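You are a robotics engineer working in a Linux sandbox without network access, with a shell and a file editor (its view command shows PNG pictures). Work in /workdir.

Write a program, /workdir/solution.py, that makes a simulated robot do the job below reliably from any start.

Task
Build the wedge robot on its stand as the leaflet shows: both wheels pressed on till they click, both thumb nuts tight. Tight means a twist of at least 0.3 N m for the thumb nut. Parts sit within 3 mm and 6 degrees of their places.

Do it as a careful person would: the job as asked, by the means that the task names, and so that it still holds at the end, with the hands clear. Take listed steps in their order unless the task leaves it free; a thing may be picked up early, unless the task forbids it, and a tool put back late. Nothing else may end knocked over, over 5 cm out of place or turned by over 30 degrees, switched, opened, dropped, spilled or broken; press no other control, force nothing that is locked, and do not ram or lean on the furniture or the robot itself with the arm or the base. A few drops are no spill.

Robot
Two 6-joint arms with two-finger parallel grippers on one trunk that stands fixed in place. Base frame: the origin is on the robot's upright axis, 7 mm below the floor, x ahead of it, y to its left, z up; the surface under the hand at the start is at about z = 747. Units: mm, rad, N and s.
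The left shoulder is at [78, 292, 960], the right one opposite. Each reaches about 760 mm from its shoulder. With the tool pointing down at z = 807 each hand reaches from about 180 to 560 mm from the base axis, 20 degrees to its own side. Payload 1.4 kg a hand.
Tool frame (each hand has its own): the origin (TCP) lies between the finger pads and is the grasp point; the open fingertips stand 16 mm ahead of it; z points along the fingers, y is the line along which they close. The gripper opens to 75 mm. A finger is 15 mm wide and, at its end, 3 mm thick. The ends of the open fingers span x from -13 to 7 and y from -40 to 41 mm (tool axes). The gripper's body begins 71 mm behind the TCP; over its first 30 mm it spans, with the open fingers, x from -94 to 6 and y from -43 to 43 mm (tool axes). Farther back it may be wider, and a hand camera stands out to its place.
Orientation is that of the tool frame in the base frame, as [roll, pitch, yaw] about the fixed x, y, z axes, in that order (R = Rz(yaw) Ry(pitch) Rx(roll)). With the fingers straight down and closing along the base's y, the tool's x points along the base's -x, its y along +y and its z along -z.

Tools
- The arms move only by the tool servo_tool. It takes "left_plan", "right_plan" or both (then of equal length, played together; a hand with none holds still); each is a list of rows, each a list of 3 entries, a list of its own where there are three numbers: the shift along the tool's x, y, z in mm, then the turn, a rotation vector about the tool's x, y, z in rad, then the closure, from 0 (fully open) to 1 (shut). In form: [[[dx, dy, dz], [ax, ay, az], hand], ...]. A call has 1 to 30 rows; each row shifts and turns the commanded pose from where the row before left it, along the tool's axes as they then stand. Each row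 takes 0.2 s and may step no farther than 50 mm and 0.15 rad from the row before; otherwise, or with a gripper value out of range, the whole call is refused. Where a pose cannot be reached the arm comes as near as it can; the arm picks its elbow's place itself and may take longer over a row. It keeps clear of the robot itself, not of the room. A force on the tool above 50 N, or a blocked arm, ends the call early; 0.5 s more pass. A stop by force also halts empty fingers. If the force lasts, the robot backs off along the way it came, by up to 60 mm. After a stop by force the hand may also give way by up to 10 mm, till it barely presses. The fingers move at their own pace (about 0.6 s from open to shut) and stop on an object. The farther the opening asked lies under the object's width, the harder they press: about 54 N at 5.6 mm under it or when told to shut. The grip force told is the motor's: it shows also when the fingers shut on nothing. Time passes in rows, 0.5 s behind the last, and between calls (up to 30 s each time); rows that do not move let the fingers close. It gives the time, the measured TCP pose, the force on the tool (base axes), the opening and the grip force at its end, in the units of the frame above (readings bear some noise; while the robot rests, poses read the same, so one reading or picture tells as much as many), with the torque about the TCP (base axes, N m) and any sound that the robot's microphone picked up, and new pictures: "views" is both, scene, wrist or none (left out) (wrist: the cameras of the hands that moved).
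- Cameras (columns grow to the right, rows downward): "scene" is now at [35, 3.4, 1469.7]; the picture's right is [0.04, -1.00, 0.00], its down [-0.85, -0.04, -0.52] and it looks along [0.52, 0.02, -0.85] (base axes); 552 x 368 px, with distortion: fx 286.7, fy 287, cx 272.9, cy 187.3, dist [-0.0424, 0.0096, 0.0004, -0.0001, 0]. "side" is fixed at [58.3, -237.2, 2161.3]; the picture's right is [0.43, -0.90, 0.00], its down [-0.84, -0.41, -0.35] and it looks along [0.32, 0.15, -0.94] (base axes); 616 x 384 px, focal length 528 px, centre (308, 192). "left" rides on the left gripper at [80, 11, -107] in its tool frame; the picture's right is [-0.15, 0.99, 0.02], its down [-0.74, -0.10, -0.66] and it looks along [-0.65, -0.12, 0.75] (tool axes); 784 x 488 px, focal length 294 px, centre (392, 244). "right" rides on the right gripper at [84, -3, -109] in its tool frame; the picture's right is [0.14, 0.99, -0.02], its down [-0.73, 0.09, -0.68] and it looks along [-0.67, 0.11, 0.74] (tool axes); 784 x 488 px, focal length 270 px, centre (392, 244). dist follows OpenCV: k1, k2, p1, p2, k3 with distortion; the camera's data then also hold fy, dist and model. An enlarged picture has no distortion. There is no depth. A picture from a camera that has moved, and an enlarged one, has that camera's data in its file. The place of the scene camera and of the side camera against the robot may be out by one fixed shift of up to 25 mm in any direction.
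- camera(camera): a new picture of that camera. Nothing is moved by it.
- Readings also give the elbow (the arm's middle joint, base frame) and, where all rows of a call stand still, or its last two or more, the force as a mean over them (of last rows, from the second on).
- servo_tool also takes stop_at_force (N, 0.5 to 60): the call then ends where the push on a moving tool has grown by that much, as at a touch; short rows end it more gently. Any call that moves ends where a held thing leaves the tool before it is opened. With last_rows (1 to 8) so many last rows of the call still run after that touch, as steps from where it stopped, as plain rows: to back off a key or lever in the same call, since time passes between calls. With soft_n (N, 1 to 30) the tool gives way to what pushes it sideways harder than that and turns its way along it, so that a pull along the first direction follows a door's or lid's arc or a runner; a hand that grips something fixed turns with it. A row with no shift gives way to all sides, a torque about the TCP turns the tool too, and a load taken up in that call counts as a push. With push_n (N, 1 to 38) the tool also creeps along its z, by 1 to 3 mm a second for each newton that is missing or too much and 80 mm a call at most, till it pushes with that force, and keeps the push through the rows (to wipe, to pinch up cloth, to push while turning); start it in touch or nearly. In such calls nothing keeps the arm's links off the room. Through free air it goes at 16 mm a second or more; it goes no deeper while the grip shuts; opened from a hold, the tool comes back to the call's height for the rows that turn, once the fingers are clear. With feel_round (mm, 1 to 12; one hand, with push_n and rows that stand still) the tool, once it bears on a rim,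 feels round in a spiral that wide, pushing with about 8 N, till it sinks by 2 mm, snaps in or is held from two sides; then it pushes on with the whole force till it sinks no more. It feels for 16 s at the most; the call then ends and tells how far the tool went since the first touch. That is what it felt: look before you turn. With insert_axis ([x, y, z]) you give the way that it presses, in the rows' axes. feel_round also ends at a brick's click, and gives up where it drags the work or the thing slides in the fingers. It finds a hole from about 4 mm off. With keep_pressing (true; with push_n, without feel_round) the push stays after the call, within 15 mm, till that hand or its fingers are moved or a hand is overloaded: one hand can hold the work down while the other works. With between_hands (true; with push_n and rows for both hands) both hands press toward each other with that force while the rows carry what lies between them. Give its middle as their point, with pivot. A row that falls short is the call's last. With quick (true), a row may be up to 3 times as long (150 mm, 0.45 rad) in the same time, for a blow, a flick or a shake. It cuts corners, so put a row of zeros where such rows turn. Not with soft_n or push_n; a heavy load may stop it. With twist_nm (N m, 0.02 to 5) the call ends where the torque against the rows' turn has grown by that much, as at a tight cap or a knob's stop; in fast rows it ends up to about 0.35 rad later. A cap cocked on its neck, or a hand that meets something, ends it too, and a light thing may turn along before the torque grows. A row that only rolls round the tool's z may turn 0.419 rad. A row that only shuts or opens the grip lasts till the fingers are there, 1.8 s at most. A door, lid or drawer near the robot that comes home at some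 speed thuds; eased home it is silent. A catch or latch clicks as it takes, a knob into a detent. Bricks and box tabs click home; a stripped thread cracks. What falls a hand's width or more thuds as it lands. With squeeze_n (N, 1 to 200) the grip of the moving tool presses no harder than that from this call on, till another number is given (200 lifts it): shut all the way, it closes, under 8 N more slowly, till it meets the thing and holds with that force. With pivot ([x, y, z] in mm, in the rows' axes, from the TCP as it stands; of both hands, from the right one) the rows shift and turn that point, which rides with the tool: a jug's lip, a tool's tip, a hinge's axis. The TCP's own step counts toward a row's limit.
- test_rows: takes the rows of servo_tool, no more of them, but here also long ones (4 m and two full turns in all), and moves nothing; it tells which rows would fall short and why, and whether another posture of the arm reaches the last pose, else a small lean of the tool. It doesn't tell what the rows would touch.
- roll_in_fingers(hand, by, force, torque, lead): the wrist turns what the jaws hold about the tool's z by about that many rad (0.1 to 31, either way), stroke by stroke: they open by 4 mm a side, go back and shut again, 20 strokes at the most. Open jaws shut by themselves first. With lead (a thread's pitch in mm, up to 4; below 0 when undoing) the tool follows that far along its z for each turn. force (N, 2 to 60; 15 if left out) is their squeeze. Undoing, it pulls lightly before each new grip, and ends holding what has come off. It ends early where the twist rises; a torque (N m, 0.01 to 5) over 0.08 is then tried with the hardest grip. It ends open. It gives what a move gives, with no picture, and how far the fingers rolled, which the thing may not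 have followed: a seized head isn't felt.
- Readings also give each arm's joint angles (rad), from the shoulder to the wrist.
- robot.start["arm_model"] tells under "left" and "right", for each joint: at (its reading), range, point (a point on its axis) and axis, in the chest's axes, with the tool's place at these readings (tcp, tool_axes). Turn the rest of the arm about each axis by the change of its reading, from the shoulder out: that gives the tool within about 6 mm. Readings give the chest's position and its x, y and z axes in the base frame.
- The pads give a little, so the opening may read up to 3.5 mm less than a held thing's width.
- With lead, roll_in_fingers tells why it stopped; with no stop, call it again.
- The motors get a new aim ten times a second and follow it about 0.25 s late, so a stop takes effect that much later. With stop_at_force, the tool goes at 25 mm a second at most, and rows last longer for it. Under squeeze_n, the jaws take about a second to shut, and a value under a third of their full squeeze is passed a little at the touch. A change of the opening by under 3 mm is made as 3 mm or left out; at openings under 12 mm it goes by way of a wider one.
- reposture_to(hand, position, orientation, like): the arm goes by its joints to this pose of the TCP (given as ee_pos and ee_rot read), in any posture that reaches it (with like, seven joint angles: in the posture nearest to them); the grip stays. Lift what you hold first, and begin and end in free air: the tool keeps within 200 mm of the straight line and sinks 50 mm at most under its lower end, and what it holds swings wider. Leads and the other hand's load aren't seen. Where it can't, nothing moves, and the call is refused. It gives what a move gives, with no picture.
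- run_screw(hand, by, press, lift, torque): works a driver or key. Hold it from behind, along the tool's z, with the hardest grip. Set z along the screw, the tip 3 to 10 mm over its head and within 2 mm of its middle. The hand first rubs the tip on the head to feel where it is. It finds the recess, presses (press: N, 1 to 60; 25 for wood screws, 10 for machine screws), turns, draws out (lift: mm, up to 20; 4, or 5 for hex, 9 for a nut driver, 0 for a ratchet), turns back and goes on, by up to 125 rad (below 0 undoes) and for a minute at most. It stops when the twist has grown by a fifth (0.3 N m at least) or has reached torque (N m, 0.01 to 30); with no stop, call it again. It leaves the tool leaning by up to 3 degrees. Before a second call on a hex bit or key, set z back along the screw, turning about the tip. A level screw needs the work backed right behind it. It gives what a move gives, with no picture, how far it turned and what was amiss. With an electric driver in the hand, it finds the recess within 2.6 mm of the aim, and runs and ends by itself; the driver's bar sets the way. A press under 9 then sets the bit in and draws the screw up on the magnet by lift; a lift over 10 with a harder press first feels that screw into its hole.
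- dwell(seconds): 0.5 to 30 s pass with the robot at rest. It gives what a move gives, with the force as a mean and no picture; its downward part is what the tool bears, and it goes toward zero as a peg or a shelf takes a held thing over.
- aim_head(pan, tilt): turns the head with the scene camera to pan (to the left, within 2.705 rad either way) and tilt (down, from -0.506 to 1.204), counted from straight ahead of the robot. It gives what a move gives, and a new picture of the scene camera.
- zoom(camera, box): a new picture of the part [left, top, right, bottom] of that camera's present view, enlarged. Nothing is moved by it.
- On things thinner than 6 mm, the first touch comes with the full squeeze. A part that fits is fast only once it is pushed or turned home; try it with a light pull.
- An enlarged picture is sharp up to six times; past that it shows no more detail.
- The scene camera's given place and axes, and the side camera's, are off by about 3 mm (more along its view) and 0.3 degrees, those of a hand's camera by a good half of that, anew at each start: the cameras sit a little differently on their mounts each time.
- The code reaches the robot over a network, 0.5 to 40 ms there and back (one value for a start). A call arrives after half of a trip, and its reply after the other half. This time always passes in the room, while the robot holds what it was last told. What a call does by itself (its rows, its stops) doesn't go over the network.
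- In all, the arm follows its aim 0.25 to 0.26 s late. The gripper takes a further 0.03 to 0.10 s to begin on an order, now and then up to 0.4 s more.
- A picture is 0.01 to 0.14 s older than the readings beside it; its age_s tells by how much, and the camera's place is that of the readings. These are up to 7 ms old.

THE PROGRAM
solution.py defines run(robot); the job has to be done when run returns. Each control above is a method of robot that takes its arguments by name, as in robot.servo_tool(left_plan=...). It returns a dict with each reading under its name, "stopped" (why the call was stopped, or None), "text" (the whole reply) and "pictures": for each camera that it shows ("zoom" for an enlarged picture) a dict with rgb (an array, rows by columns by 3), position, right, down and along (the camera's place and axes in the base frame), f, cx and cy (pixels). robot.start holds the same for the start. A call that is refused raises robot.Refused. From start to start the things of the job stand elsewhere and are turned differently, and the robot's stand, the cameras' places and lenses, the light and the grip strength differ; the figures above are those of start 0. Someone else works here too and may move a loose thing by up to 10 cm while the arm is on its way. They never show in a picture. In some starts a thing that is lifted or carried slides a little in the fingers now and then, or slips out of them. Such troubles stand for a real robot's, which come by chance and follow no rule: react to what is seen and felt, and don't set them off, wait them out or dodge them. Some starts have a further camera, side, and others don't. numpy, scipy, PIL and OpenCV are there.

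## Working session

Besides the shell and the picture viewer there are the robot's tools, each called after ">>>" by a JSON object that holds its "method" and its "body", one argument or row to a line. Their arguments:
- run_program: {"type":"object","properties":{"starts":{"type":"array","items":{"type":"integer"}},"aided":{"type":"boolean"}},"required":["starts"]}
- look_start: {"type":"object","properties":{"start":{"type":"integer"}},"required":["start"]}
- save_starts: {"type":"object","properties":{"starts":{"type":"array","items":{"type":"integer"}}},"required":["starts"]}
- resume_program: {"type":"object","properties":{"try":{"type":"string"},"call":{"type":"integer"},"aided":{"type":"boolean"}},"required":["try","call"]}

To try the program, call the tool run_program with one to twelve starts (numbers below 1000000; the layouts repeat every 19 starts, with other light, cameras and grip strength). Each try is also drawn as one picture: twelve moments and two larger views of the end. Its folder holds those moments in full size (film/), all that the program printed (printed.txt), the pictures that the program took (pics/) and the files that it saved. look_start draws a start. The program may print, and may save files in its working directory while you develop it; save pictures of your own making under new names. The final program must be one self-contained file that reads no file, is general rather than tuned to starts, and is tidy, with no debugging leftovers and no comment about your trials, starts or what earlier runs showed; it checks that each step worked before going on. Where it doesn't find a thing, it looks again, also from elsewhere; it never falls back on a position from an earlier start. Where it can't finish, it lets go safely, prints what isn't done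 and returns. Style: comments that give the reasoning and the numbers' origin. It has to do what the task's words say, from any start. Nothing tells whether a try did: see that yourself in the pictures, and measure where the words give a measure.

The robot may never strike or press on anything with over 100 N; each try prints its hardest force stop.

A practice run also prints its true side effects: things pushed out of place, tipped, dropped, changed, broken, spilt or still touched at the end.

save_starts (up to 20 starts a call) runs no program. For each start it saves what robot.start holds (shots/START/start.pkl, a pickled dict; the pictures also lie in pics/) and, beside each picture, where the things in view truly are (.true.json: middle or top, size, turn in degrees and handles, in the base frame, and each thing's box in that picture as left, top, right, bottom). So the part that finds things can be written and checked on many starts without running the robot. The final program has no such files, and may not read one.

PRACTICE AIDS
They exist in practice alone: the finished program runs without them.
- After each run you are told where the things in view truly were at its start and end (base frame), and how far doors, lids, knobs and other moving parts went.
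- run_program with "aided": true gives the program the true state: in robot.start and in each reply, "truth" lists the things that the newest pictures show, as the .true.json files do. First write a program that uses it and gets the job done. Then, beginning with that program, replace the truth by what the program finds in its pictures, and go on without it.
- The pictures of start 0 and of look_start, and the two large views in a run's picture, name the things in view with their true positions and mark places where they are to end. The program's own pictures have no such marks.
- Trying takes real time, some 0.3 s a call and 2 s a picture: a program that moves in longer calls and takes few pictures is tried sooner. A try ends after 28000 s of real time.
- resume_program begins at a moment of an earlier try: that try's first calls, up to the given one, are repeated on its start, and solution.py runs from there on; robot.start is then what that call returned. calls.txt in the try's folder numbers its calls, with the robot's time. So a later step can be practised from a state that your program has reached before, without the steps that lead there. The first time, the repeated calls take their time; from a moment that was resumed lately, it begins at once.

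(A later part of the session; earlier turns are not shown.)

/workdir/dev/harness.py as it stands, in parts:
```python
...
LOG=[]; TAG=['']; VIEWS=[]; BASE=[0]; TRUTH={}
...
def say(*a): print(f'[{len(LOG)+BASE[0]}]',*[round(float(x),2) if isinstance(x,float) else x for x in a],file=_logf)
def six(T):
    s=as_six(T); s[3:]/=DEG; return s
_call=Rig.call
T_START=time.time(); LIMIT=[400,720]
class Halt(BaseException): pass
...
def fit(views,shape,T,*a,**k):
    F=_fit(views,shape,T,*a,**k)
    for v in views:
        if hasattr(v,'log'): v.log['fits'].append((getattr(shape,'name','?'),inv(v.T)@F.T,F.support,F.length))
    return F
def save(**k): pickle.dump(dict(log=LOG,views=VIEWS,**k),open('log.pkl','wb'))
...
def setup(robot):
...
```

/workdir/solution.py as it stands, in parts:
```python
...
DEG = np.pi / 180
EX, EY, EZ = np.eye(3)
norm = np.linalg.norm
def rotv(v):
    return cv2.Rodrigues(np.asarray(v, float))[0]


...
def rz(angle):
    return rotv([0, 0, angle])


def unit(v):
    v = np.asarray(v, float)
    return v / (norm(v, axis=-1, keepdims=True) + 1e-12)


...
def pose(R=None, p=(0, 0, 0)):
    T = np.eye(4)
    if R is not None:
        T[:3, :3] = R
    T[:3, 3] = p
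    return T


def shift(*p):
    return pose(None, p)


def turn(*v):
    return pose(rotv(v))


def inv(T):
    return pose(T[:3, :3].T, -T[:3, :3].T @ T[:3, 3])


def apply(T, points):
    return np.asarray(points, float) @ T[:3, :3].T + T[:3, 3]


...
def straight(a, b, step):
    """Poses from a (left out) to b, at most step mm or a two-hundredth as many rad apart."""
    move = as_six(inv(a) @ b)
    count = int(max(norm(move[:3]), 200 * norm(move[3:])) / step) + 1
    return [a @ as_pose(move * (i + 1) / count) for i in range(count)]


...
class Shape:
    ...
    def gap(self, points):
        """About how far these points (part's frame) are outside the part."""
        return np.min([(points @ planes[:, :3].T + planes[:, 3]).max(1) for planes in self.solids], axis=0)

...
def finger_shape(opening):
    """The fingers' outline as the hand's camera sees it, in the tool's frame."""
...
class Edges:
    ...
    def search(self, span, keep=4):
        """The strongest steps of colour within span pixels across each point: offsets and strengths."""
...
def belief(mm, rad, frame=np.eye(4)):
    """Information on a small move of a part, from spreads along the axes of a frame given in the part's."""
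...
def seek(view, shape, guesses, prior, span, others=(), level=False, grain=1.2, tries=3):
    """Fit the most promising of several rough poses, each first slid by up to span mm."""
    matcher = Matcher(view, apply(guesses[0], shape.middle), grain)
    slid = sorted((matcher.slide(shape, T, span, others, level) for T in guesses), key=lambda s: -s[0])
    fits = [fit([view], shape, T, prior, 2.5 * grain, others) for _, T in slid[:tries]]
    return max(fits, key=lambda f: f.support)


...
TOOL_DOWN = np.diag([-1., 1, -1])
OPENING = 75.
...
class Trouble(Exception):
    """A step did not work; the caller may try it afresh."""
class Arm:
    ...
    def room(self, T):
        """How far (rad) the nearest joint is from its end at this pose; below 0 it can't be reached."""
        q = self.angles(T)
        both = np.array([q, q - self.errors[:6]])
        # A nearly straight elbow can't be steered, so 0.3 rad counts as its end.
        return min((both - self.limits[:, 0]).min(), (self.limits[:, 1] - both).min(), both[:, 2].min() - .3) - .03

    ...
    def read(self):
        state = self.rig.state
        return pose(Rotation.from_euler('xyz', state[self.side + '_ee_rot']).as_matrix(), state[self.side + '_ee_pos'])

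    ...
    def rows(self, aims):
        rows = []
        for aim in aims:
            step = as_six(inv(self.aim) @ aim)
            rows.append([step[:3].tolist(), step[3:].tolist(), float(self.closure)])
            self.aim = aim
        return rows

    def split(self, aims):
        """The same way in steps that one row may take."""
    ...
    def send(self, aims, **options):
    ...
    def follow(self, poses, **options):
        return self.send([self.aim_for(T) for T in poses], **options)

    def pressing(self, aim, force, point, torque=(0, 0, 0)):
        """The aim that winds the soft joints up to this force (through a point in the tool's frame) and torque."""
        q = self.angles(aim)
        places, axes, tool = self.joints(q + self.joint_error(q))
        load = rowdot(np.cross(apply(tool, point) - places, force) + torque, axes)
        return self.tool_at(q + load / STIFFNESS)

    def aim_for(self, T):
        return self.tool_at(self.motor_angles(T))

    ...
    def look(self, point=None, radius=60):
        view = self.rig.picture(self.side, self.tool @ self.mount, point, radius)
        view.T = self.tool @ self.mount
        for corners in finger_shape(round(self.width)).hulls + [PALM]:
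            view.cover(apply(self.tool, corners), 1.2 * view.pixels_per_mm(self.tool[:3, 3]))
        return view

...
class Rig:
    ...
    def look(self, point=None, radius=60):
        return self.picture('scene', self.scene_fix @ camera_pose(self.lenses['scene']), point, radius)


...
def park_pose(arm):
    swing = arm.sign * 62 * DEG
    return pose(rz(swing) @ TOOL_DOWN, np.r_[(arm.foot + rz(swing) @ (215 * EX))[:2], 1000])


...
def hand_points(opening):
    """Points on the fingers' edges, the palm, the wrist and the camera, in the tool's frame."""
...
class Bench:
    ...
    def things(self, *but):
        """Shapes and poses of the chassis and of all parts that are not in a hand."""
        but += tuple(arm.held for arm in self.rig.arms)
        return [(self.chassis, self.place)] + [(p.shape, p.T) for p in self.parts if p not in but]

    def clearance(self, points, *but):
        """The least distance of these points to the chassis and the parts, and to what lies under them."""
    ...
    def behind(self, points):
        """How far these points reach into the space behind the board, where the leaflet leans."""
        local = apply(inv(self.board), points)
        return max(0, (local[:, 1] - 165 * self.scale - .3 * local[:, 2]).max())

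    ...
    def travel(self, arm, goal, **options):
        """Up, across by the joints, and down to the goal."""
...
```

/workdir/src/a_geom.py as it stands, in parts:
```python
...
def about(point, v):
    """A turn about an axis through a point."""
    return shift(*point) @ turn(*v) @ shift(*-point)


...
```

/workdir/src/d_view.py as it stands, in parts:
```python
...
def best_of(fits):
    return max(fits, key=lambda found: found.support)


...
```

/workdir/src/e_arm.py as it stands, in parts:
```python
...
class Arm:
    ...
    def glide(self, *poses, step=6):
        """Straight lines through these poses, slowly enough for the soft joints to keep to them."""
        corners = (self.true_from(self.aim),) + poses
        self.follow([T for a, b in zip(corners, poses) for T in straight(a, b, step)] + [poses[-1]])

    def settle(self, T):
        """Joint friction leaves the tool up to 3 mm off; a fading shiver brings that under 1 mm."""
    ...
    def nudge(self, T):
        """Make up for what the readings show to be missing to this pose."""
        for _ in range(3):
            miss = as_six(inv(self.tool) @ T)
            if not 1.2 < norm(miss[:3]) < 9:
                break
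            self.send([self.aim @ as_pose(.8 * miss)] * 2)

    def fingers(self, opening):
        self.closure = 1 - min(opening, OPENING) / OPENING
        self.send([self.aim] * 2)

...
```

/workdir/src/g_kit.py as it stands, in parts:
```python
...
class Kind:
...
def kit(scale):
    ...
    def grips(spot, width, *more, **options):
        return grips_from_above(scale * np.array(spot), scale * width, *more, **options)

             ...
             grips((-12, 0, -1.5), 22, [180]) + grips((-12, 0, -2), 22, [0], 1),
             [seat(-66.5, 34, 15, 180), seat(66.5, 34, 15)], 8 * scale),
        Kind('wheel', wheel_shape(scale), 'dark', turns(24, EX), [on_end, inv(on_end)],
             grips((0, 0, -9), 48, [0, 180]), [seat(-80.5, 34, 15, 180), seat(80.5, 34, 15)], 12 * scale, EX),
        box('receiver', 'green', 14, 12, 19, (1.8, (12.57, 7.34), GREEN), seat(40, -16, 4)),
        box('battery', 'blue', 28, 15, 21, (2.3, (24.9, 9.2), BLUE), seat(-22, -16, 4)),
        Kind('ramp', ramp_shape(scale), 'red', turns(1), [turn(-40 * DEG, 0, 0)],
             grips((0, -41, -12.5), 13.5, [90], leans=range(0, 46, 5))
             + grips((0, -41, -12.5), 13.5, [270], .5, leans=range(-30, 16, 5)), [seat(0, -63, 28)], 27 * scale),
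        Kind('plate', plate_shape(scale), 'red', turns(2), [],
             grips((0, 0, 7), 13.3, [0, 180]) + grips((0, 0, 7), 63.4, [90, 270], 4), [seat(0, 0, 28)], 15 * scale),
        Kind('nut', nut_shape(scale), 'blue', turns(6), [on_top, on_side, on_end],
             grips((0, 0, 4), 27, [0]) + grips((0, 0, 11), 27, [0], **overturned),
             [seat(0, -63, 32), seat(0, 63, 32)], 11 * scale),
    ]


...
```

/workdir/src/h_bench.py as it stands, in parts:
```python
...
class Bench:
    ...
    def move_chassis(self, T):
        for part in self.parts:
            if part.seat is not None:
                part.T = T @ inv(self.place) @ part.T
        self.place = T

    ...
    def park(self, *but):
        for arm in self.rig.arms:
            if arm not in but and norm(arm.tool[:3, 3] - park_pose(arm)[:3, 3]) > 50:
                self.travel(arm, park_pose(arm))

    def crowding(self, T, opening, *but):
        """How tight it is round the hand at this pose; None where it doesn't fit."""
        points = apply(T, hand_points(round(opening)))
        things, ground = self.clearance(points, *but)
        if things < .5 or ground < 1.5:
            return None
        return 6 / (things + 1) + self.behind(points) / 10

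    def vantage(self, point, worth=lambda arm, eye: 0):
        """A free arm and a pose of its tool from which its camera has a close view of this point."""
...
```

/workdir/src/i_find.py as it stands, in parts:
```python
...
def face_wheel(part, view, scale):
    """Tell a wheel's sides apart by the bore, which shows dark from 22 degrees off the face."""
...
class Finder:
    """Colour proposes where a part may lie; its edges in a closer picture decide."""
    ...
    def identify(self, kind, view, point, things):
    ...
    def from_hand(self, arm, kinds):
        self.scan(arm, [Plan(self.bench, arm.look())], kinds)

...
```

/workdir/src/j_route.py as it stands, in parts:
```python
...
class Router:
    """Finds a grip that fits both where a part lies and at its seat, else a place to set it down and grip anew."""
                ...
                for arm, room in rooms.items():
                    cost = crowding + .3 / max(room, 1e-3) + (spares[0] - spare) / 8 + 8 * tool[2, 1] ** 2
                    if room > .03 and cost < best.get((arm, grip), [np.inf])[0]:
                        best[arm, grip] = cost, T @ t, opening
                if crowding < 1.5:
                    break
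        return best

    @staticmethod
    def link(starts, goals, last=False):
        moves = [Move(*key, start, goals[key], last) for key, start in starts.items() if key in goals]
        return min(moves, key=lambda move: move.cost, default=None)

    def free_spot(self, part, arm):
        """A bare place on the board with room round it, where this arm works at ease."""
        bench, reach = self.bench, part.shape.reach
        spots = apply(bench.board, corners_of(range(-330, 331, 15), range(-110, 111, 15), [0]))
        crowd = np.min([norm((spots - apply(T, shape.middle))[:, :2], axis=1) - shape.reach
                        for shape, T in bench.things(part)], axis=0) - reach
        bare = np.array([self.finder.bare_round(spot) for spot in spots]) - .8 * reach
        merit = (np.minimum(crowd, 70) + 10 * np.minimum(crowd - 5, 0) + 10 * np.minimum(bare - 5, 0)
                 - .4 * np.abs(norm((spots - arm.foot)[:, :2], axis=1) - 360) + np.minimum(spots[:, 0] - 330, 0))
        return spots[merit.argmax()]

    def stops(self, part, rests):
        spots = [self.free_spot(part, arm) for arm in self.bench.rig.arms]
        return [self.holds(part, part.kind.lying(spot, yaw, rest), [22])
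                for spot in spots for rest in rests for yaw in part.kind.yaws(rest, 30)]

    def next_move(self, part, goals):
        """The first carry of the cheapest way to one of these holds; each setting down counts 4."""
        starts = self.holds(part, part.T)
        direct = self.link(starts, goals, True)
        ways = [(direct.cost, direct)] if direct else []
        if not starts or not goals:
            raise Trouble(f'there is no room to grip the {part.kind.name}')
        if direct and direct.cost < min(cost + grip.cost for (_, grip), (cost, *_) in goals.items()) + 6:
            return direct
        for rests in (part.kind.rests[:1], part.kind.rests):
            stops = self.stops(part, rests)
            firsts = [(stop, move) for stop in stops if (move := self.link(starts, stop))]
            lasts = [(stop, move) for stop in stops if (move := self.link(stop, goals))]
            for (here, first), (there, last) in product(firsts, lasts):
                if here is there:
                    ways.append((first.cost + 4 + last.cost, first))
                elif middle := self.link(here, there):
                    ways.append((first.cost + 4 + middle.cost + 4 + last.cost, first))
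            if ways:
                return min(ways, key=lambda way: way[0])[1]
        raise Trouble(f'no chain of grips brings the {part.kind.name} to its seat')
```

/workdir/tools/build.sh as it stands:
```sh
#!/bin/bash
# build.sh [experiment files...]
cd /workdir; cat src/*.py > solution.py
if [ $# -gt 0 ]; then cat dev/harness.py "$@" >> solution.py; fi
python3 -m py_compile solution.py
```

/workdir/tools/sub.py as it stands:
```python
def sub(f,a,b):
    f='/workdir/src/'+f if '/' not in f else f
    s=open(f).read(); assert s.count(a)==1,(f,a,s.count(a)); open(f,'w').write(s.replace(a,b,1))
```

```bash
cd /workdir && python3 - <<'EOF'
exec(open('tools/sub.py').read())
sub('g_kit.py',"""             + grips((0, -41, -12.5), 13.5, [270], .5, leans=range(-30, 16, 5)), [seat(0, -63, 28)], 27 * scale),""",
"""             + grips((0, -41, -12.5), 13.5, [270], .5, leans=range(-30, 16, 5))
             + grips((0, -20.6, -10.5), 62.2, [0, 180], 1), [seat(0, -63, 28)], 27 * scale),""")
sub('j_route.py',"def free_spot(self, part, arm):","def free_spot(self, part, arm, distance):")
sub('j_route.py',"where this arm works at ease.","at about this distance from an arm.")
sub('j_route.py',"axis=1) - 360) + np","axis=1) - distance) + np")
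sub('j_route.py',"""    def stops(self, part, rests):
        spots = [self.free_spot(part, arm) for arm in self.bench.rig.arms]
""","""    def stops(self, part, rests, distances=(360,)):
        spots = [self.free_spot(part, *choice) for choice in product(self.bench.rig.arms, distances)]
""")
sub('j_route.py',"""        for rests in (part.kind.rests[:1], part.kind.rests):
            stops = self.stops(part, rests)
""","""        usual = part.kind.rests[:1]
        for choices in ((usual,), (usual, (300, 440, 520)), (part.kind.rests, (330, 450))):
            stops = self.stops(part, *choices)
""")
sub('j_route.py',"        starts = self.holds(part, part.T)\n","        starts = self.starts(part)\n")
sub('j_route.py',"    @staticmethod\n",'''    def starts(self, part):
        """The holds where it lies. Out of their reach it is taken askew, and the closing pads right it."""
        holds = self.holds(part, part.T)
        for angle, arm in product((.15, .3), self.bench.rig.arms):
            axis = unit(np.cross(part.middle - arm.foot, EZ))
            holds = holds or self.holds(part, about(part.middle, angle * axis) @ part.T)
            holds = holds or self.holds(part, about(part.middle, -angle * axis) @ part.T)
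        return holds

    @staticmethod
''')
sub('j_route.py',"""        bare = np.array(""","""        # Wheels and ramp will stand out from the chassis.
        crowd = np.minimum(crowd, norm((spots - apply(bench.place, (0, -25, 0)))[:, :2], axis=1) - 140 - reach)
        bare = np.array(""")
EOF
export OMP_NUM_THREADS=1; python3 tmp/route_test.py 1 3 8 > tmp/r1.txt 2>&1 & python3 tmp/route_test.py 11 14 15 > tmp/r2.txt 2>&1; wait; cat tmp/r1.txt tmp/r2.txt
cat > src/k_hands.py <<'EOF'


# ----------------------------------------------------- fetching the parts

class Fetcher:
    """Brings a part into a hand, held so that it can go to its seat."""

    def __init__(self, bench):
        self.bench = bench
        self.finder = Finder(bench)
        self.router = Router(bench, self.finder)

    def check(self, arm, part):
        """Look at a loose part from close by. If it has gone, it is forgotten and sought anew."""
        bench, kind = self.bench, part.kind
        view = arm.look(part.middle, part.shape.reach + 22)
        found = seek(view, part.shape, [part.T], belief(6, .05), 14, bench.things(part), grain=.9)
        if found.support < .75:
            found = best_of([found, self.finder.identify(kind, view, part.middle, bench.things(part))])
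        if found.support < SURE + .04:
            bench.parts.remove(part)
            self.finder.from_hand(arm, [kind])
            return False
        # A small difference lies in the cameras, and so holds for the neighbours as well.
        error = apply(found.T, part.shape.middle) - part.middle
        for other in bench.parts:
            if other is not part and other.seat is None and norm(error) < 12 and norm(other.middle - part.middle) < 130:
                other.T = shift(*error) @ other.T
        part.T = found.T
        face_wheel(part, view, bench.scale)
        return True

    def face(self, part):
        arm, T = self.bench.vantage(part.middle, lambda _, eye: abs(unit(apply(inv(part.T), eye))[0]))
        self.bench.park(arm)
        arm.closure = 0.
        self.bench.travel(arm, T)
        self.check(arm, part)

    def take(self, part, move):
        bench, arm = self.bench, move.arm
        chosen = inv(part.T) @ move.start

        def tool(height):
            T = part.T @ chosen @ move.grip.T
            return shift(*(height * unit(EZ - T[2, 1] * T[:3, 1]))) @ T

        bench.park(arm)
        arm.closure = 1 - move.opening / OPENING
        bench.travel(arm, tool(45 if arm.room(tool(45)) > 0 else 30))
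        if not self.check(arm, part):
            return False
        if arm.room(tool(0)) < -.02 or bench.clearance(apply(tool(0), hand_points(round(move.opening))), part)[0] < -1:
            return False
        arm.glide(tool(28), tool(0), step=7)
        arm.nudge(tool(0))
        hold = inv(arm.tool) @ part.T @ chosen
        arm.fingers(0)
        # The pads give by about a millimetre.
        if abs(arm.width + 1 - move.grip.width) > 4.5:
            arm.fingers(move.opening)
            arm.glide(tool(28))
            return False
        # Closing has centred the part between the pads.
        arm.held, arm.hold = part, shift(0, -(hold @ move.grip.T)[1, 3], 0) @ hold
        arm.glide(tool(20))
        return True

    def in_hand(self, arm, view, others=()):
        """Measure how the held part sits in the fingers; it may have slid or swung between the pads."""
        shape, T = arm.held.shape, arm.tool @ arm.hold
        if arm.width < 5:
            raise Trouble(f'the {arm.held.kind.name} slipped out')
        prior = belief(2.5, .05)
        found = best_of([fit([view], shape, T, prior, 2.5, others), seek(view, shape, [T], prior, 7, others, grain=.8)])
        if found.support < SURE + .05:
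            pads = apply(arm.tool, 10 * EZ)
            guesses = [shift(*(drop * EZ)) @ about(pads, angle * arm.tool[:3, 1]) @ T
                       for angle in np.arange(-.6, .61, .075) for drop in (0, -5)]
            found = best_of([found, seek(view, shape, guesses, belief(4, .1), 12, others, grain=1.)])
        if found.support < SURE - .1:
            raise Trouble(f'the {arm.held.kind.name} is not seen in the hand')
        arm.hold = inv(arm.tool) @ found.T

    def let_go(self, arm, spare=10):
        """Ease off first, so that the wound-up joints don't flick the part as the fingers open."""
        arm.send(straight(arm.aim, arm.read, 12) + [arm.read] * 2)
        arm.held.T = arm.tool @ arm.hold
        arm.held = None
        arm.fingers(arm.width + spare)
        arm.glide(shift(0, 0, 28) @ arm.tool)

    def set_down(self, arm, goal):
        part = arm.held
        self.bench.travel(arm, shift(0, 0, 18) @ goal @ inv(arm.hold))
        try:
            self.in_hand(arm, arm.look(apply(arm.tool @ arm.hold, part.shape.middle), part.shape.reach + 15))
        except Trouble as trouble:
            print(f'{trouble}; it is set down as it was gripped')
        # 7 mm too low covers the error in height, and presses with some 3 N.
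        arm.glide(*(shift(0, 0, z) @ goal @ inv(arm.hold) for z in (10, -7)), step=3)
        self.let_go(arm, 20)

    def put_aside(self, part):
        move = self.router.link(self.router.starts(part), self.router.stops(part, part.kind.rests[:1]))
        if move and self.take(part, move):
            self.set_down(move.arm, move.goal)

    def clear_way(self, kind, T):
        """Loose parts that lie where this one goes, or would be shut in by it, are put aside first."""
        for _ in range(3):
            near = [part for part in self.bench.parts if part.seat is None and part.kind is not kind
                    and min(kind.shape.gap(apply(inv(T) @ part.T, part.shape.corners) + lift * EZ - out * kind.out).min()
                            for lift in (0, 15) for out in (0, 25)) < 14]
            if near:
                self.put_aside(near[0])

    def fetch(self, kind, seat):
        """The arm that now holds a part of this kind, and the part's goal on the chassis."""
        bench = self.bench
        for _ in range(9):
            self.finder.search([kind])
            loose = [part for part in bench.parts if part.kind is kind and part.seat is None]
            if not loose:
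                raise Trouble(f'no {kind.name} is to be seen')
            part = min(loose, key=lambda part: norm(part.middle - (bench.place @ seat)[:3, 3]))
            if not part.faced:
                self.face(part)
                continue
            move = self.router.next_move(part, self.router.holds(part, bench.place @ seat, [5]))
            if not self.take(part, move):
                continue
            if move.last:
                return move.arm, inv(bench.place) @ move.goal
            self.set_down(move.arm, move.goal)
        raise Trouble(f'the {kind.name} could not be picked up')
EOF
cat > src/l_build.py <<'EOF'


# ------------------------------------------------------ mounting the parts

def lock(view, shape, T, others):
    """Fit something large that is known to a few millimetres."""
    prior, ray = belief(3, .012), unit(apply(T, shape.middle) - view.T[:3, 3])
    found = best_of([fit([view], shape, T, prior, 2.5, others), fit([view], shape, T, prior, 6, others)])
    if found.support < .75:
        guesses = [shift(*(ray * farther)) @ T for farther in (-4, 0, 4)]
        found = best_of([found, seek(view, shape, guesses, prior, 9, others, grain=.9)])
    return found


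class Builder:
    def __init__(self, bench):
        self.bench = bench
        self.fetcher = Fetcher(bench)

    def locate(self, view, others):
        """The chassis in a view, or None. Once the plate covers it, the plate stands for it."""
        bench = self.bench
        shape, T = bench.chassis, bench.place
        for part in bench.parts:
            if part.kind.name == 'plate' and part.seat is not None:
                shape, T = part.shape, part.T
        found = lock(view, shape, T, [thing for thing in others if thing[0] is not shape])
        return found.T @ inv(T) @ bench.place if found.support > SURE and found.length > 150 else None

    def watch(self, arm):
        """The other hand looks from the side, where the held part hides the chassis from its own hand's camera."""
        bench, part = self.bench, arm.held
        other, = (a for a in bench.rig.arms if a is not arm)
        middle = apply(bench.place, 25 * EZ)
        if norm(other.tool[:3, 3] - park_pose(other)[:3, 3]) < 50:
            busy = apply(arm.tool, hand_points(round(arm.width)))
            options = []
            for way, distance, lean in product(range(50, 131, 10), (190, 220, 250), (10, 20)):
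                R = rz(other.sign * (way - 180) * DEG) @ TOOL_DOWN
                T = pose(R @ rotv([0, -lean * DEG, 0]), middle + distance * R[:, 0] + 55 * EZ)
                points = apply(T, hand_points(OPENING))
                apart = norm(points[::3, None] - busy[::3], axis=2).min()
                if other.room(T) > .05 and min(bench.clearance(points)) > 12 and apart > 60:
                    options.append((abs(way - 90) + distance / 2 - lean + bench.behind(points), T))
            if not options:
                return None
            other.closure = 0.
            bench.travel(other, min(options, key=lambda option: option[0])[1])
        view = other.look(middle, 100)
        held = arm.tool @ arm.hold
        seen = lock(view, part.shape, held, bench.things() + [(finger_shape(round(arm.width)), arm.tool)])
        chassis = self.locate(view, bench.things() + [(part.shape, seen.T)])
        if chassis is None or seen.support < SURE:
            return None
        return held @ inv(seen.T) @ chassis

    def gauge(self, arm, goal):
        """The held part's pose against its goal. Both come from one picture, so the arm's errors drop out."""
        bench, part = self.bench, arm.held
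        middle = apply(arm.tool @ arm.hold, part.shape.middle)
        view = arm.look((2 * middle + bench.place[:3, 3]) / 3, max(65, .8 * part.shape.reach))
        self.fetcher.in_hand(arm, view, bench.things())
        chassis = self.locate(view, bench.things() + [(part.shape, arm.tool @ arm.hold)])
        if chassis is None:
            chassis = self.watch(arm)
        if chassis is not None:
            bench.move_chassis(chassis)
        return inv(bench.place @ goal) @ arm.tool @ arm.hold

    def tool_for(self, arm, goal, offset):
        return self.bench.place @ goal @ shift(*offset) @ inv(arm.hold)

    def stir(self, arm, goal, rows, depths, radii, forces):
        """Press the part toward its seat while the aim circles, as one feels a peg into its hole.

        Depth, radius and force are given at these rows and run evenly between them.
        """
        kind, seat = arm.held.kind, self.bench.place @ goal
        across = np.roll(kind.out, 1)
        point = apply(arm.hold, np.zeros(3) if kind.name == 'ramp' else kind.shape.middle)
        aims = []
        for row in range(rows[-1]):
            depth, radius, force = (np.interp(row, rows, values) for values in (depths, radii, forces))
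            offset = depth * kind.out + rotv(row * np.pi / 3 * kind.out) @ across * radius
            # A part that goes on two studs has to find its heading as well.
            twist = .005 * radius * np.sin(.45 * row) * (kind.name in ('ramp', 'plate'))
            aim = arm.aim_for(seat @ shift(*offset) @ turn(0, 0, twist) @ inv(arm.hold))
            aims.append(arm.pressing(aim, -force * seat[:3, :3] @ kind.out, point))
        arm.send(aims)
        return self.gauge(arm, goal)[:3, 3] @ kind.out

    def start(self, arm, goal):
        """Line the held part up and get it started in its seat; returns how far it has yet to go."""
        bench, kind = self.bench, arm.held.kind
        way = [(kind.entry + 5) * kind.out]
        if kind.name == 'motor':
            # The shaft goes down the wall's slot while the gearbox keeps 5 mm off the wall's top.
            way = [(-5, 0, 30), (-5, 0, 18), (-2, 0, 11)]
        bench.travel(arm, shift(0, 0, 2) @ self.tool_for(arm, goal, way[0] + 8 * kind.out))
        self.gauge(arm, goal)
        for attempt in range(5):
            arm.settle(self.tool_for(arm, goal, way[0]))
            self.gauge(arm, goal)
            if way[1:]:
                arm.glide(*(self.tool_for(arm, goal, offset) for offset in way), step=3)
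            # Friction keeps the part some 3 mm inside the aim's circle.
            near, wide = np.dot(way[-1], kind.out), 6 + attempt
            depth = self.stir(arm, goal, (3, 14, 20, 34, 50, 60),
                              (near,) + tuple(kind.entry - d for d in (0, 1, 2, 3, 4)),
                              (0, 2.5, 2.5, wide, 2, 0), (0, 0, 1.5, 1.5, 3, 4))
            if depth < kind.entry - 2.5:
                return depth
            arm.glide(*(self.tool_for(arm, goal, offset) for offset in way[::-1]))
        raise Trouble(f'the {kind.name} does not find its seat')

    def lower(self, arm, goal, depth, force):
        for _ in range(3):
            depth = self.stir(arm, goal, (0, 18, 26, 30), (depth - 3, -2, -1, 0), (2, 2.5, 1, 0), (3, 3, force, force))
            if depth < 3.5:
                break
        return depth

    def inspect(self, arm, part, goal):
        """The pose of a part against its goal, as this hand sees it after letting go."""
        bench = self.bench
        view = arm.look((2 * part.middle + bench.place[:3, 3]) / 3, max(70, part.shape.reach))
        found = lock(view, part.shape, part.T, bench.things(part))
        chassis = self.locate(view, bench.things())
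        if chassis is not None:
            bench.move_chassis(chassis)
        return inv(bench.place @ goal) @ found.T
EOF
cat > dev/trace.py <<'EOF'
def fmt(x):
    if isinstance(x,np.ndarray) and x.shape==(4,4): return str(six(x).round(1))
    if isinstance(x,Fit): return f'{x.support:.2f}/{x.length:.0f}'
    if isinstance(x,Move): return f'{x.arm.side} cost {x.cost:.1f} w {x.grip.width:.0f} open {x.opening:.0f} lean {np.arcsin(-(x.goal@x.grip.T)[2,0])/DEG:.0f} last {x.last} to {x.goal[:3,3].round()}'
    if isinstance(x,(float,np.floating)): return f'{x:.2f}'
    if isinstance(x,Part): return f'{x.kind.name}@{x.middle.round()}'
    if isinstance(x,Kind): return x.name
    if isinstance(x,Arm): return x.side
    return str(x)
def trace(cls,name,show=lambda a,r:fmt(r)):
    f=getattr(cls,name,None)
    if f is None: return
    def g(self,*a,**k):
        r=f(self,*a,**k); say(name,show(a,r)); return r
    setattr(cls,name,g)
def lastfits(n=1):
    out=[]
    for v in VIEWS[-n:]:
        b={}
        for nm,T,s,l in v['fits']:
            if s>b.get(nm,(-1,))[0]: b[nm]=(s,l)
        out+=[f'{k[:4]} {s:.2f}/{l:.0f}' for k,(s,l) in b.items()]
    return ' '.join(out)
def tr(name,near=None):
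    for e in LOG[::-1][:3]:
        c=[x for x in e['truth'] or [] if name in x['name']]
        if c:
            t=min(c,key=lambda x:0 if near is None else norm(x['centre']-near)); return f"{name}{[int(x) for x in t['centre']]} y{t['yaw']:.0f} t{t['tilt']}"
    return ''
trace(Finder,'identify',lambda a,r:f'{a[0].name} {fmt(r)} {a[2].round()}')
trace(Router,'next_move',lambda a,r:fmt(a[0])+' '+fmt(r))
trace(Fetcher,'check',lambda a,r:f'{r} {fmt(a[1])} faced {a[1].faced} {lastfits()}')
trace(Fetcher,'take',lambda a,r:f'{r} width {a[1].arm.width}')
trace(Fetcher,'set_down',lambda a,r:''); trace(Fetcher,'put_aside',lambda a,r:fmt(a[0]))
trace(Builder,'gauge',lambda a,r:f'{fmt(r)} {lastfits()} F{a[0].force.round()} {tr(a[0].held.kind.name,a[0].tool[:3,3])} {tr("chassis")}')
trace(Builder,'inspect',lambda a,r:f'{fmt(r)} {lastfits()} {tr(a[1].kind.name,a[0].tool[:3,3])} {tr("chassis")}')
def start_no(): return int(os.getcwd().split('start')[-1])
EOF
cat > dev/x8.py <<'EOF'
def simple(B,K,seat,force):
    bench=B.bench; B.fetcher.clear_way(K,bench.place@seat); arm,goal=B.fetcher.fetch(K,seat); part=arm.held
    B.lower(arm,goal,B.start(arm,goal),force); B.fetcher.let_go(arm); B.inspect(arm,part,goal); part.seat=seat; part.T=bench.place@goal
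def wheel(B,K,seat):
    bench=B.bench; B.fetcher.clear_way(K,bench.place@seat); arm,goal=B.fetcher.fetch(K,seat); part=arm.held
    d=B.start(arm,goal); pt=arm.hold[:3,3]; f0=4
    for f in (7,11,15,20,25,30):
        G=(bench.place@goal)[:3,:3]; T=B.tool_for(arm,goal,d*EX)
        r=arm.send([arm.pressing(arm.aim_for(T),-(G[:,0]+.15*EZ)*np.interp(i,[0,5],[f0,f]),pt) for i in range(1,10)]); f0=f
        d=B.gauge(arm,goal)[0,3]; say('press',f,tr('motor',T[:3,3]))
        if 'click' in r['text']: break
    B.fetcher.let_go(arm,16); B.inspect(arm,part,goal); part.seat=seat; say(tr('motor',T[:3,3]))
def nut(B,K,seat):
    bench=B.bench; arm,goal=B.fetcher.fetch(K,seat); part=arm.held
    bench.travel(arm,B.tool_for(arm,goal,26*EZ)); B.gauge(arm,goal); arm.settle(B.tool_for(arm,goal,(K.entry+5)*EZ)); B.gauge(arm,goal); e=K.entry
    h=B.stir(arm,goal,(3,14,20,34,50,60),(e+5,e,e-1,e-2,e-3,e-3),(0,2.5,2.5,6,2,0),(0,0,1.5,1.5,3,3))
    def tool(y,h): return bench.place@goal@shift(0,0,h)@turn(0,0,y*DEG)@inv(arm.hold)
    def ok(y): return arm.room(tool(y,0))>.05 and bench.crowding(tool(y,3),36,part) is not None
    lo=hi=0
    while ok(lo-10) and lo>-230: lo-=10
    while ok(hi+10) and hi<230: hi+=10
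    say('range',lo,hi); y=0; total=0; S=bench.rig
    for n in range(24):
        aims=[arm.pressing(arm.aim_for(tool(a,h-.5)),-3*EZ,arm.hold[:3,3]) for a in list(np.linspace(y,lo,int((y-lo)/7.5)+2))+[lo]]
        stopped=None
        try: stopped=arm.send(aims,twist_nm=.3)['stopped']
        except Trouble: stopped=True
        total+=y-lo; rel=B.gauge(arm,goal); h=rel[2,3]; say('turned',total,'torque',S.state[arm.side+'_torque'],S.state.get(arm.side+'_mean torque'),'lag',six(inv(arm.read)@arm.aim),arm.width)
        if stopped: break
        arm.send([arm.read]*2); arm.fingers(37); y=lo+min(180,(hi-lo)//60*60)
        arm.follow([tool(a,h) for a in list(np.linspace(lo,y,int((y-lo)/7.5)+2))+[y]]); arm.fingers(0)
    base=arm.read
    for tq in (0,.2,.4,.6,.8,1,1.3,1.6,2,2.5,0):
        arm.send([arm.pressing(base,-2*EZ,arm.hold[:3,3],-1000*tq*EZ)]*5); say('tq',tq,S.state[arm.side+'_torque'],'moved',six(inv(base)@arm.read),arm.width,[k for k in S.state if 'mean' in k]); B.gauge(arm,goal)
    B.fetcher.let_go(arm); B.inspect(arm,part,goal); part.seat=seat
def run(robot):
    try:
        bench=setup(robot); B=Builder(bench); K=bench.kinds; B.fetcher.finder.search(K)
        if start_no() in(4,21):
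            for i in(1,0): simple(B,K[0],K[0].seats[i],10); wheel(B,K[1],K[1].seats[i])
        else:
            simple(B,K[4],K[4].seats[0],4); simple(B,K[5],K[5].seats[0],4); nut(B,K[6],K[6].seats[0])
    except (Exception,Halt): say(traceback.format_exc()[-600:])
    finally: save(place=bench.place,scale=bench.scale)
EOF
sed -i 's/LIMIT=\[400,720\]/LIMIT=[400,600]/' dev/harness.py; tools/build.sh dev/trace.py dev/x8.py; python3 -m pyflakes solution.py 2>/dev/null | head
```

```text
1 5s mo:l6 mo:r2r3 wh:l1r3 wh:r5 re:r7 ba:l4 ra:l7 pl:r2 nu:r2 nu:l6
3 2s mo:l4 mo:r3 wh:r5 wh:r5 re:r3 ba:l3 ra:r4 pl:r2 nu:r5 nu:r3
8 2s mo:r6 mo:r3 wh:r3 wh:r6 re:l3 ba:r6 ra:l9 pl:r3 nu:r3 nu:r5
11 2s mo:l3r8 mo:r4 wh:r7 wh:r3 re:r3 ba:r3 ra:l5l2 pl:r3 nu:r3 nu:l7
14 5s mo:l4 mo:r11l8 wh:r2r3 wh:r4 re:r3 ba:l4 ra:l2 pl:r13 nu:r3 nu:r5
15 4s mo:r8 mo:r3 wh:l8 wh:r3r7 re:r3 ba:r9 ra:l4 pl:r5 nu:l4 nu:r5
```

>>> {"method": "run_program", "body": {
  "starts": [4,21,0,18],
  "aided": true
}}

```text
start 4: the program ran to its end; ended at 490 s after 308 calls; force stops 0; side effects: wedge board was pushed out of place; wedge chassis is out of what held it; picture: runs/017_start4/film.png
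truly, at the start (base frame, mm): gear motor middle [409.0, 137.0, 754.0], turned -118.0 degrees; gear motor middle [419.0, -168.0, 754.0], turned 122.0 degrees; battery pack middle [338.0, 117.0, 754.0], turned -67.0 degrees; radio receiver middle [305.0, -245.0, 753.0], turned -25.0 degrees; front ramp middle [538.0, 144.0, 759.0], turned -110.0 degrees; top plate middle [527.0, -359.0, 754.0], turned -171.0 degrees; robot wheel middle [341.0, 191.0, 767.0], turned -7.0 degrees; robot wheel middle [330.0, -202.0, 767.0], turned 178.0 degrees; thumb nut middle [264.0, -381.0, 751.0], turned 166.0 degrees; thumb nut middle [435.0, 271.0, 751.0], turned -40.0 degrees
truly, at the end (base frame, mm): gear motor middle [389.0, 308.0, 754.0], turned -114.0 degrees; gear motor middle [493.0, 40.0, 774.0], turned 109.0 degrees; battery pack middle [320.0, 284.0, 754.0], turned -63.0 degrees; radio receiver middle [309.0, -79.0, 753.0], turned -21.0 degrees; front ramp middle [518.0, 323.0, 759.0], turned -106.0 degrees; top plate middle [537.0, -180.0, 754.0], turned -167.0 degrees; robot wheel middle [318.0, 358.0, 767.0], turned -3.0 degrees; robot wheel middle [494.0, 7.0, 768.0], turned 114.0 degrees; thumb nut middle [275.0, -218.0, 751.0], turned 169.0 degrees; thumb nut middle [407.0, 443.0, 751.0], turned -36.0 degrees; robot chassis middle [459.0, 89.0, 790.0], turned -89.0 degrees; wedge work board middle [418.0, 164.0, 752.0], turned -88.0 degrees; wedge robot leaflet middle [758.0, 96.0, 867.0], turned -85.0 degrees

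start 21: the program ran to its end; ended at 224 s after 103 calls; force stops 0; side effects: wedge wheel1 is still touched; wedge board was pushed out of place; picture: runs/017_start21/film.png
truly, at the start (base frame, mm): gear motor middle [392.0, 50.0, 757.0], turned 102.0 degrees; gear motor middle [437.0, -214.0, 757.0], turned -100.0 degrees; battery pack middle [358.0, 182.0, 757.0], turned -55.0 degrees; radio receiver middle [388.0, -436.0, 756.0], turned -170.0 degrees; front ramp middle [458.0, 253.0, 762.0], turned -5.0 degrees; top plate middle [524.0, -336.0, 757.0], turned 99.0 degrees; robot wheel middle [287.0, 112.0, 770.0], turned 121.0 degrees; robot wheel middle [341.0, -304.0, 770.0], turned 8.0 degrees; thumb nut middle [363.0, -246.0, 754.0], turned 140.0 degrees; thumb nut middle [244.0, 101.0, 754.0], turned 126.0 degrees; robot chassis middle [419.0, -70.0, 788.0], turned -82.0 degrees; wedge work board middle [409.0, -71.0, 755.0], turned -82.0 degrees
truly, at the end (base frame, mm): gear motor middle [344.0, 208.0, 757.0], turned 103.0 degrees; gear motor middle [418.0, 47.0, 785.0], turned 85.0 degrees; battery pack middle [304.0, 339.0, 757.0], turned -52.0 degrees; radio receiver middle [361.0, -277.0, 756.0], turned -167.0 degrees; front ramp middle [400.0, 414.0, 762.0], turned -3.0 degrees; top plate middle [492.0, -172.0, 757.0], turned 101.0 degrees; robot wheel middle [247.0, 248.0, 770.0], turned -56.0 degrees; robot wheel middle [424.0, 19.0, 782.0], turned 53.0 degrees; thumb nut middle [327.0, -90.0, 754.0], turned 142.0 degrees; thumb nut middle [193.0, 253.0, 754.0], turned 128.0 degrees; robot chassis middle [373.0, 90.0, 789.0], turned -77.0 degrees; wedge work board middle [365.0, 88.0, 755.0], turned -79.0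 degrees; wedge robot leaflet middle [739.0, -4.0, 870.0], turned -69.0 degrees

start 0: the program ran to its end; ended at 315 s after 150 calls; force stops 0; side effects: the hand isn't clear of wedge nut1; picture: runs/017_start0/film.png
truly, at the start (base frame, mm): gear motor middle [453.0, 94.0, 766.0], turned 116.0 degrees; gear motor middle [474.0, -191.0, 766.0], turned 36.0 degrees; battery pack middle [311.0, 316.0, 766.0], turned 39.0 degrees; radio receiver middle [305.0, 28.0, 765.0], turned 59.0 degrees; front ramp middle [540.0, 228.0, 771.0], turned -67.0 degrees; top plate middle [602.0, -316.0, 766.0], turned 46.0 degrees; robot wheel middle [346.0, 153.0, 778.0], turned 86.0 degrees; robot wheel middle [413.0, -258.0, 778.0], turned -52.0 degrees; thumb nut middle [468.0, -351.0, 763.0], turned -172.0 degrees; thumb nut middle [477.0, -273.0, 763.0], turned -169.0 degrees; robot chassis middle [478.0, -36.0, 796.0], turned -81.0 degrees; wedge work board middle [468.0, -37.0, 764.0], turned -81.0 degrees
truly, at the end (base frame, mm): gear motor middle [454.0, 94.0, 766.0], turned 116.0 degrees; gear motor middle [474.0, -191.0, 766.0], turned 36.0 degrees; battery pack middle [311.0, 316.0, 766.0], turned 39.0 degrees; radio receiver middle [305.0, 28.0, 765.0], turned 59.0 degrees; front ramp middle [387.0, -48.0, 786.0], turned -82.0 degrees; top plate middle [472.0, -36.0, 812.0], turned 97.0 degrees; robot wheel middle [346.0, 153.0, 779.0], turned 86.0 degrees; robot wheel middle [413.0, -258.0, 779.0], turned -52.0 degrees; thumb nut middle [468.0, -350.0, 763.0], turned -172.0 degrees; thumb nut middle [411.0, -45.0, 817.0], turned 65.0 degrees; robot chassis middle [471.0, -37.0, 796.0], turned -82.0 degrees; wedge work board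 middle [468.0, -37.0, 764.0], turned -81.0 degrees; wedge robot leaflet middle [767.0, 102.0, 880.0], turned -81.0 degrees

start 18: the program ran to its end; ended at 300 s after 121 calls; force stops 0; side effects: the hand isn't clear of wedge lid; picture: runs/017_start18/film.png
truly, at the start (base frame, mm): gear motor middle [396.0, 128.0, 768.0], turned 167.0 degrees; gear motor middle [354.0, -144.0, 768.0], turned -35.0 degrees; battery pack middle [393.0, 199.0, 768.0], turned 6.0 degrees; radio receiver middle [286.0, -84.0, 767.0], turned 107.0 degrees; front ramp middle [551.0, 280.0, 773.0], turned -164.0 degrees; top plate middle [438.0, -359.0, 768.0], turned 101.0 degrees; robot wheel middle [316.0, 161.0, 780.0], turned 115.0 degrees; robot wheel middle [287.0, -193.0, 780.0], turned -114.0 degrees; thumb nut middle [297.0, -122.0, 765.0], turned 85.0 degrees; thumb nut middle [298.0, 14.0, 765.0], turned -65.0 degrees; robot chassis middle [397.0, -13.0, 797.0], turned -94.0 degrees; wedge work board middle [388.0, -12.0, 766.0], turned -94.0 degrees
truly, at the end (base frame, mm): gear motor middle [396.0, 128.0, 768.0], turned 167.0 degrees; gear motor middle [354.0, -144.0, 768.0], turned -35.0 degrees; battery pack middle [393.0, 199.0, 768.0], turned 6.0 degrees; radio receiver middle [286.0, -85.0, 767.0], turned 106.0 degrees; front ramp middle [310.0, -5.0, 788.0], turned -95.0 degrees; top plate middle [413.0, -6.0, 822.0], turned -95.0 degrees; robot wheel middle [316.0, 161.0, 780.0], turned 115.0 degrees; robot wheel middle [287.0, -193.0, 780.0], turned -114.0 degrees; thumb nut middle [297.0, -121.0, 765.0], turned 85.0 degrees; thumb nut middle [299.0, 14.0, 765.0], turned -64.0 degrees; robot chassis middle [393.0,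 -13.0, 797.0], turned -95.0 degrees; wedge work board middle [388.0, -12.0, 766.0], turned -94.0 degrees; wedge robot leaflet middle [727.0, -77.0, 882.0], turned -105.0 degrees
```

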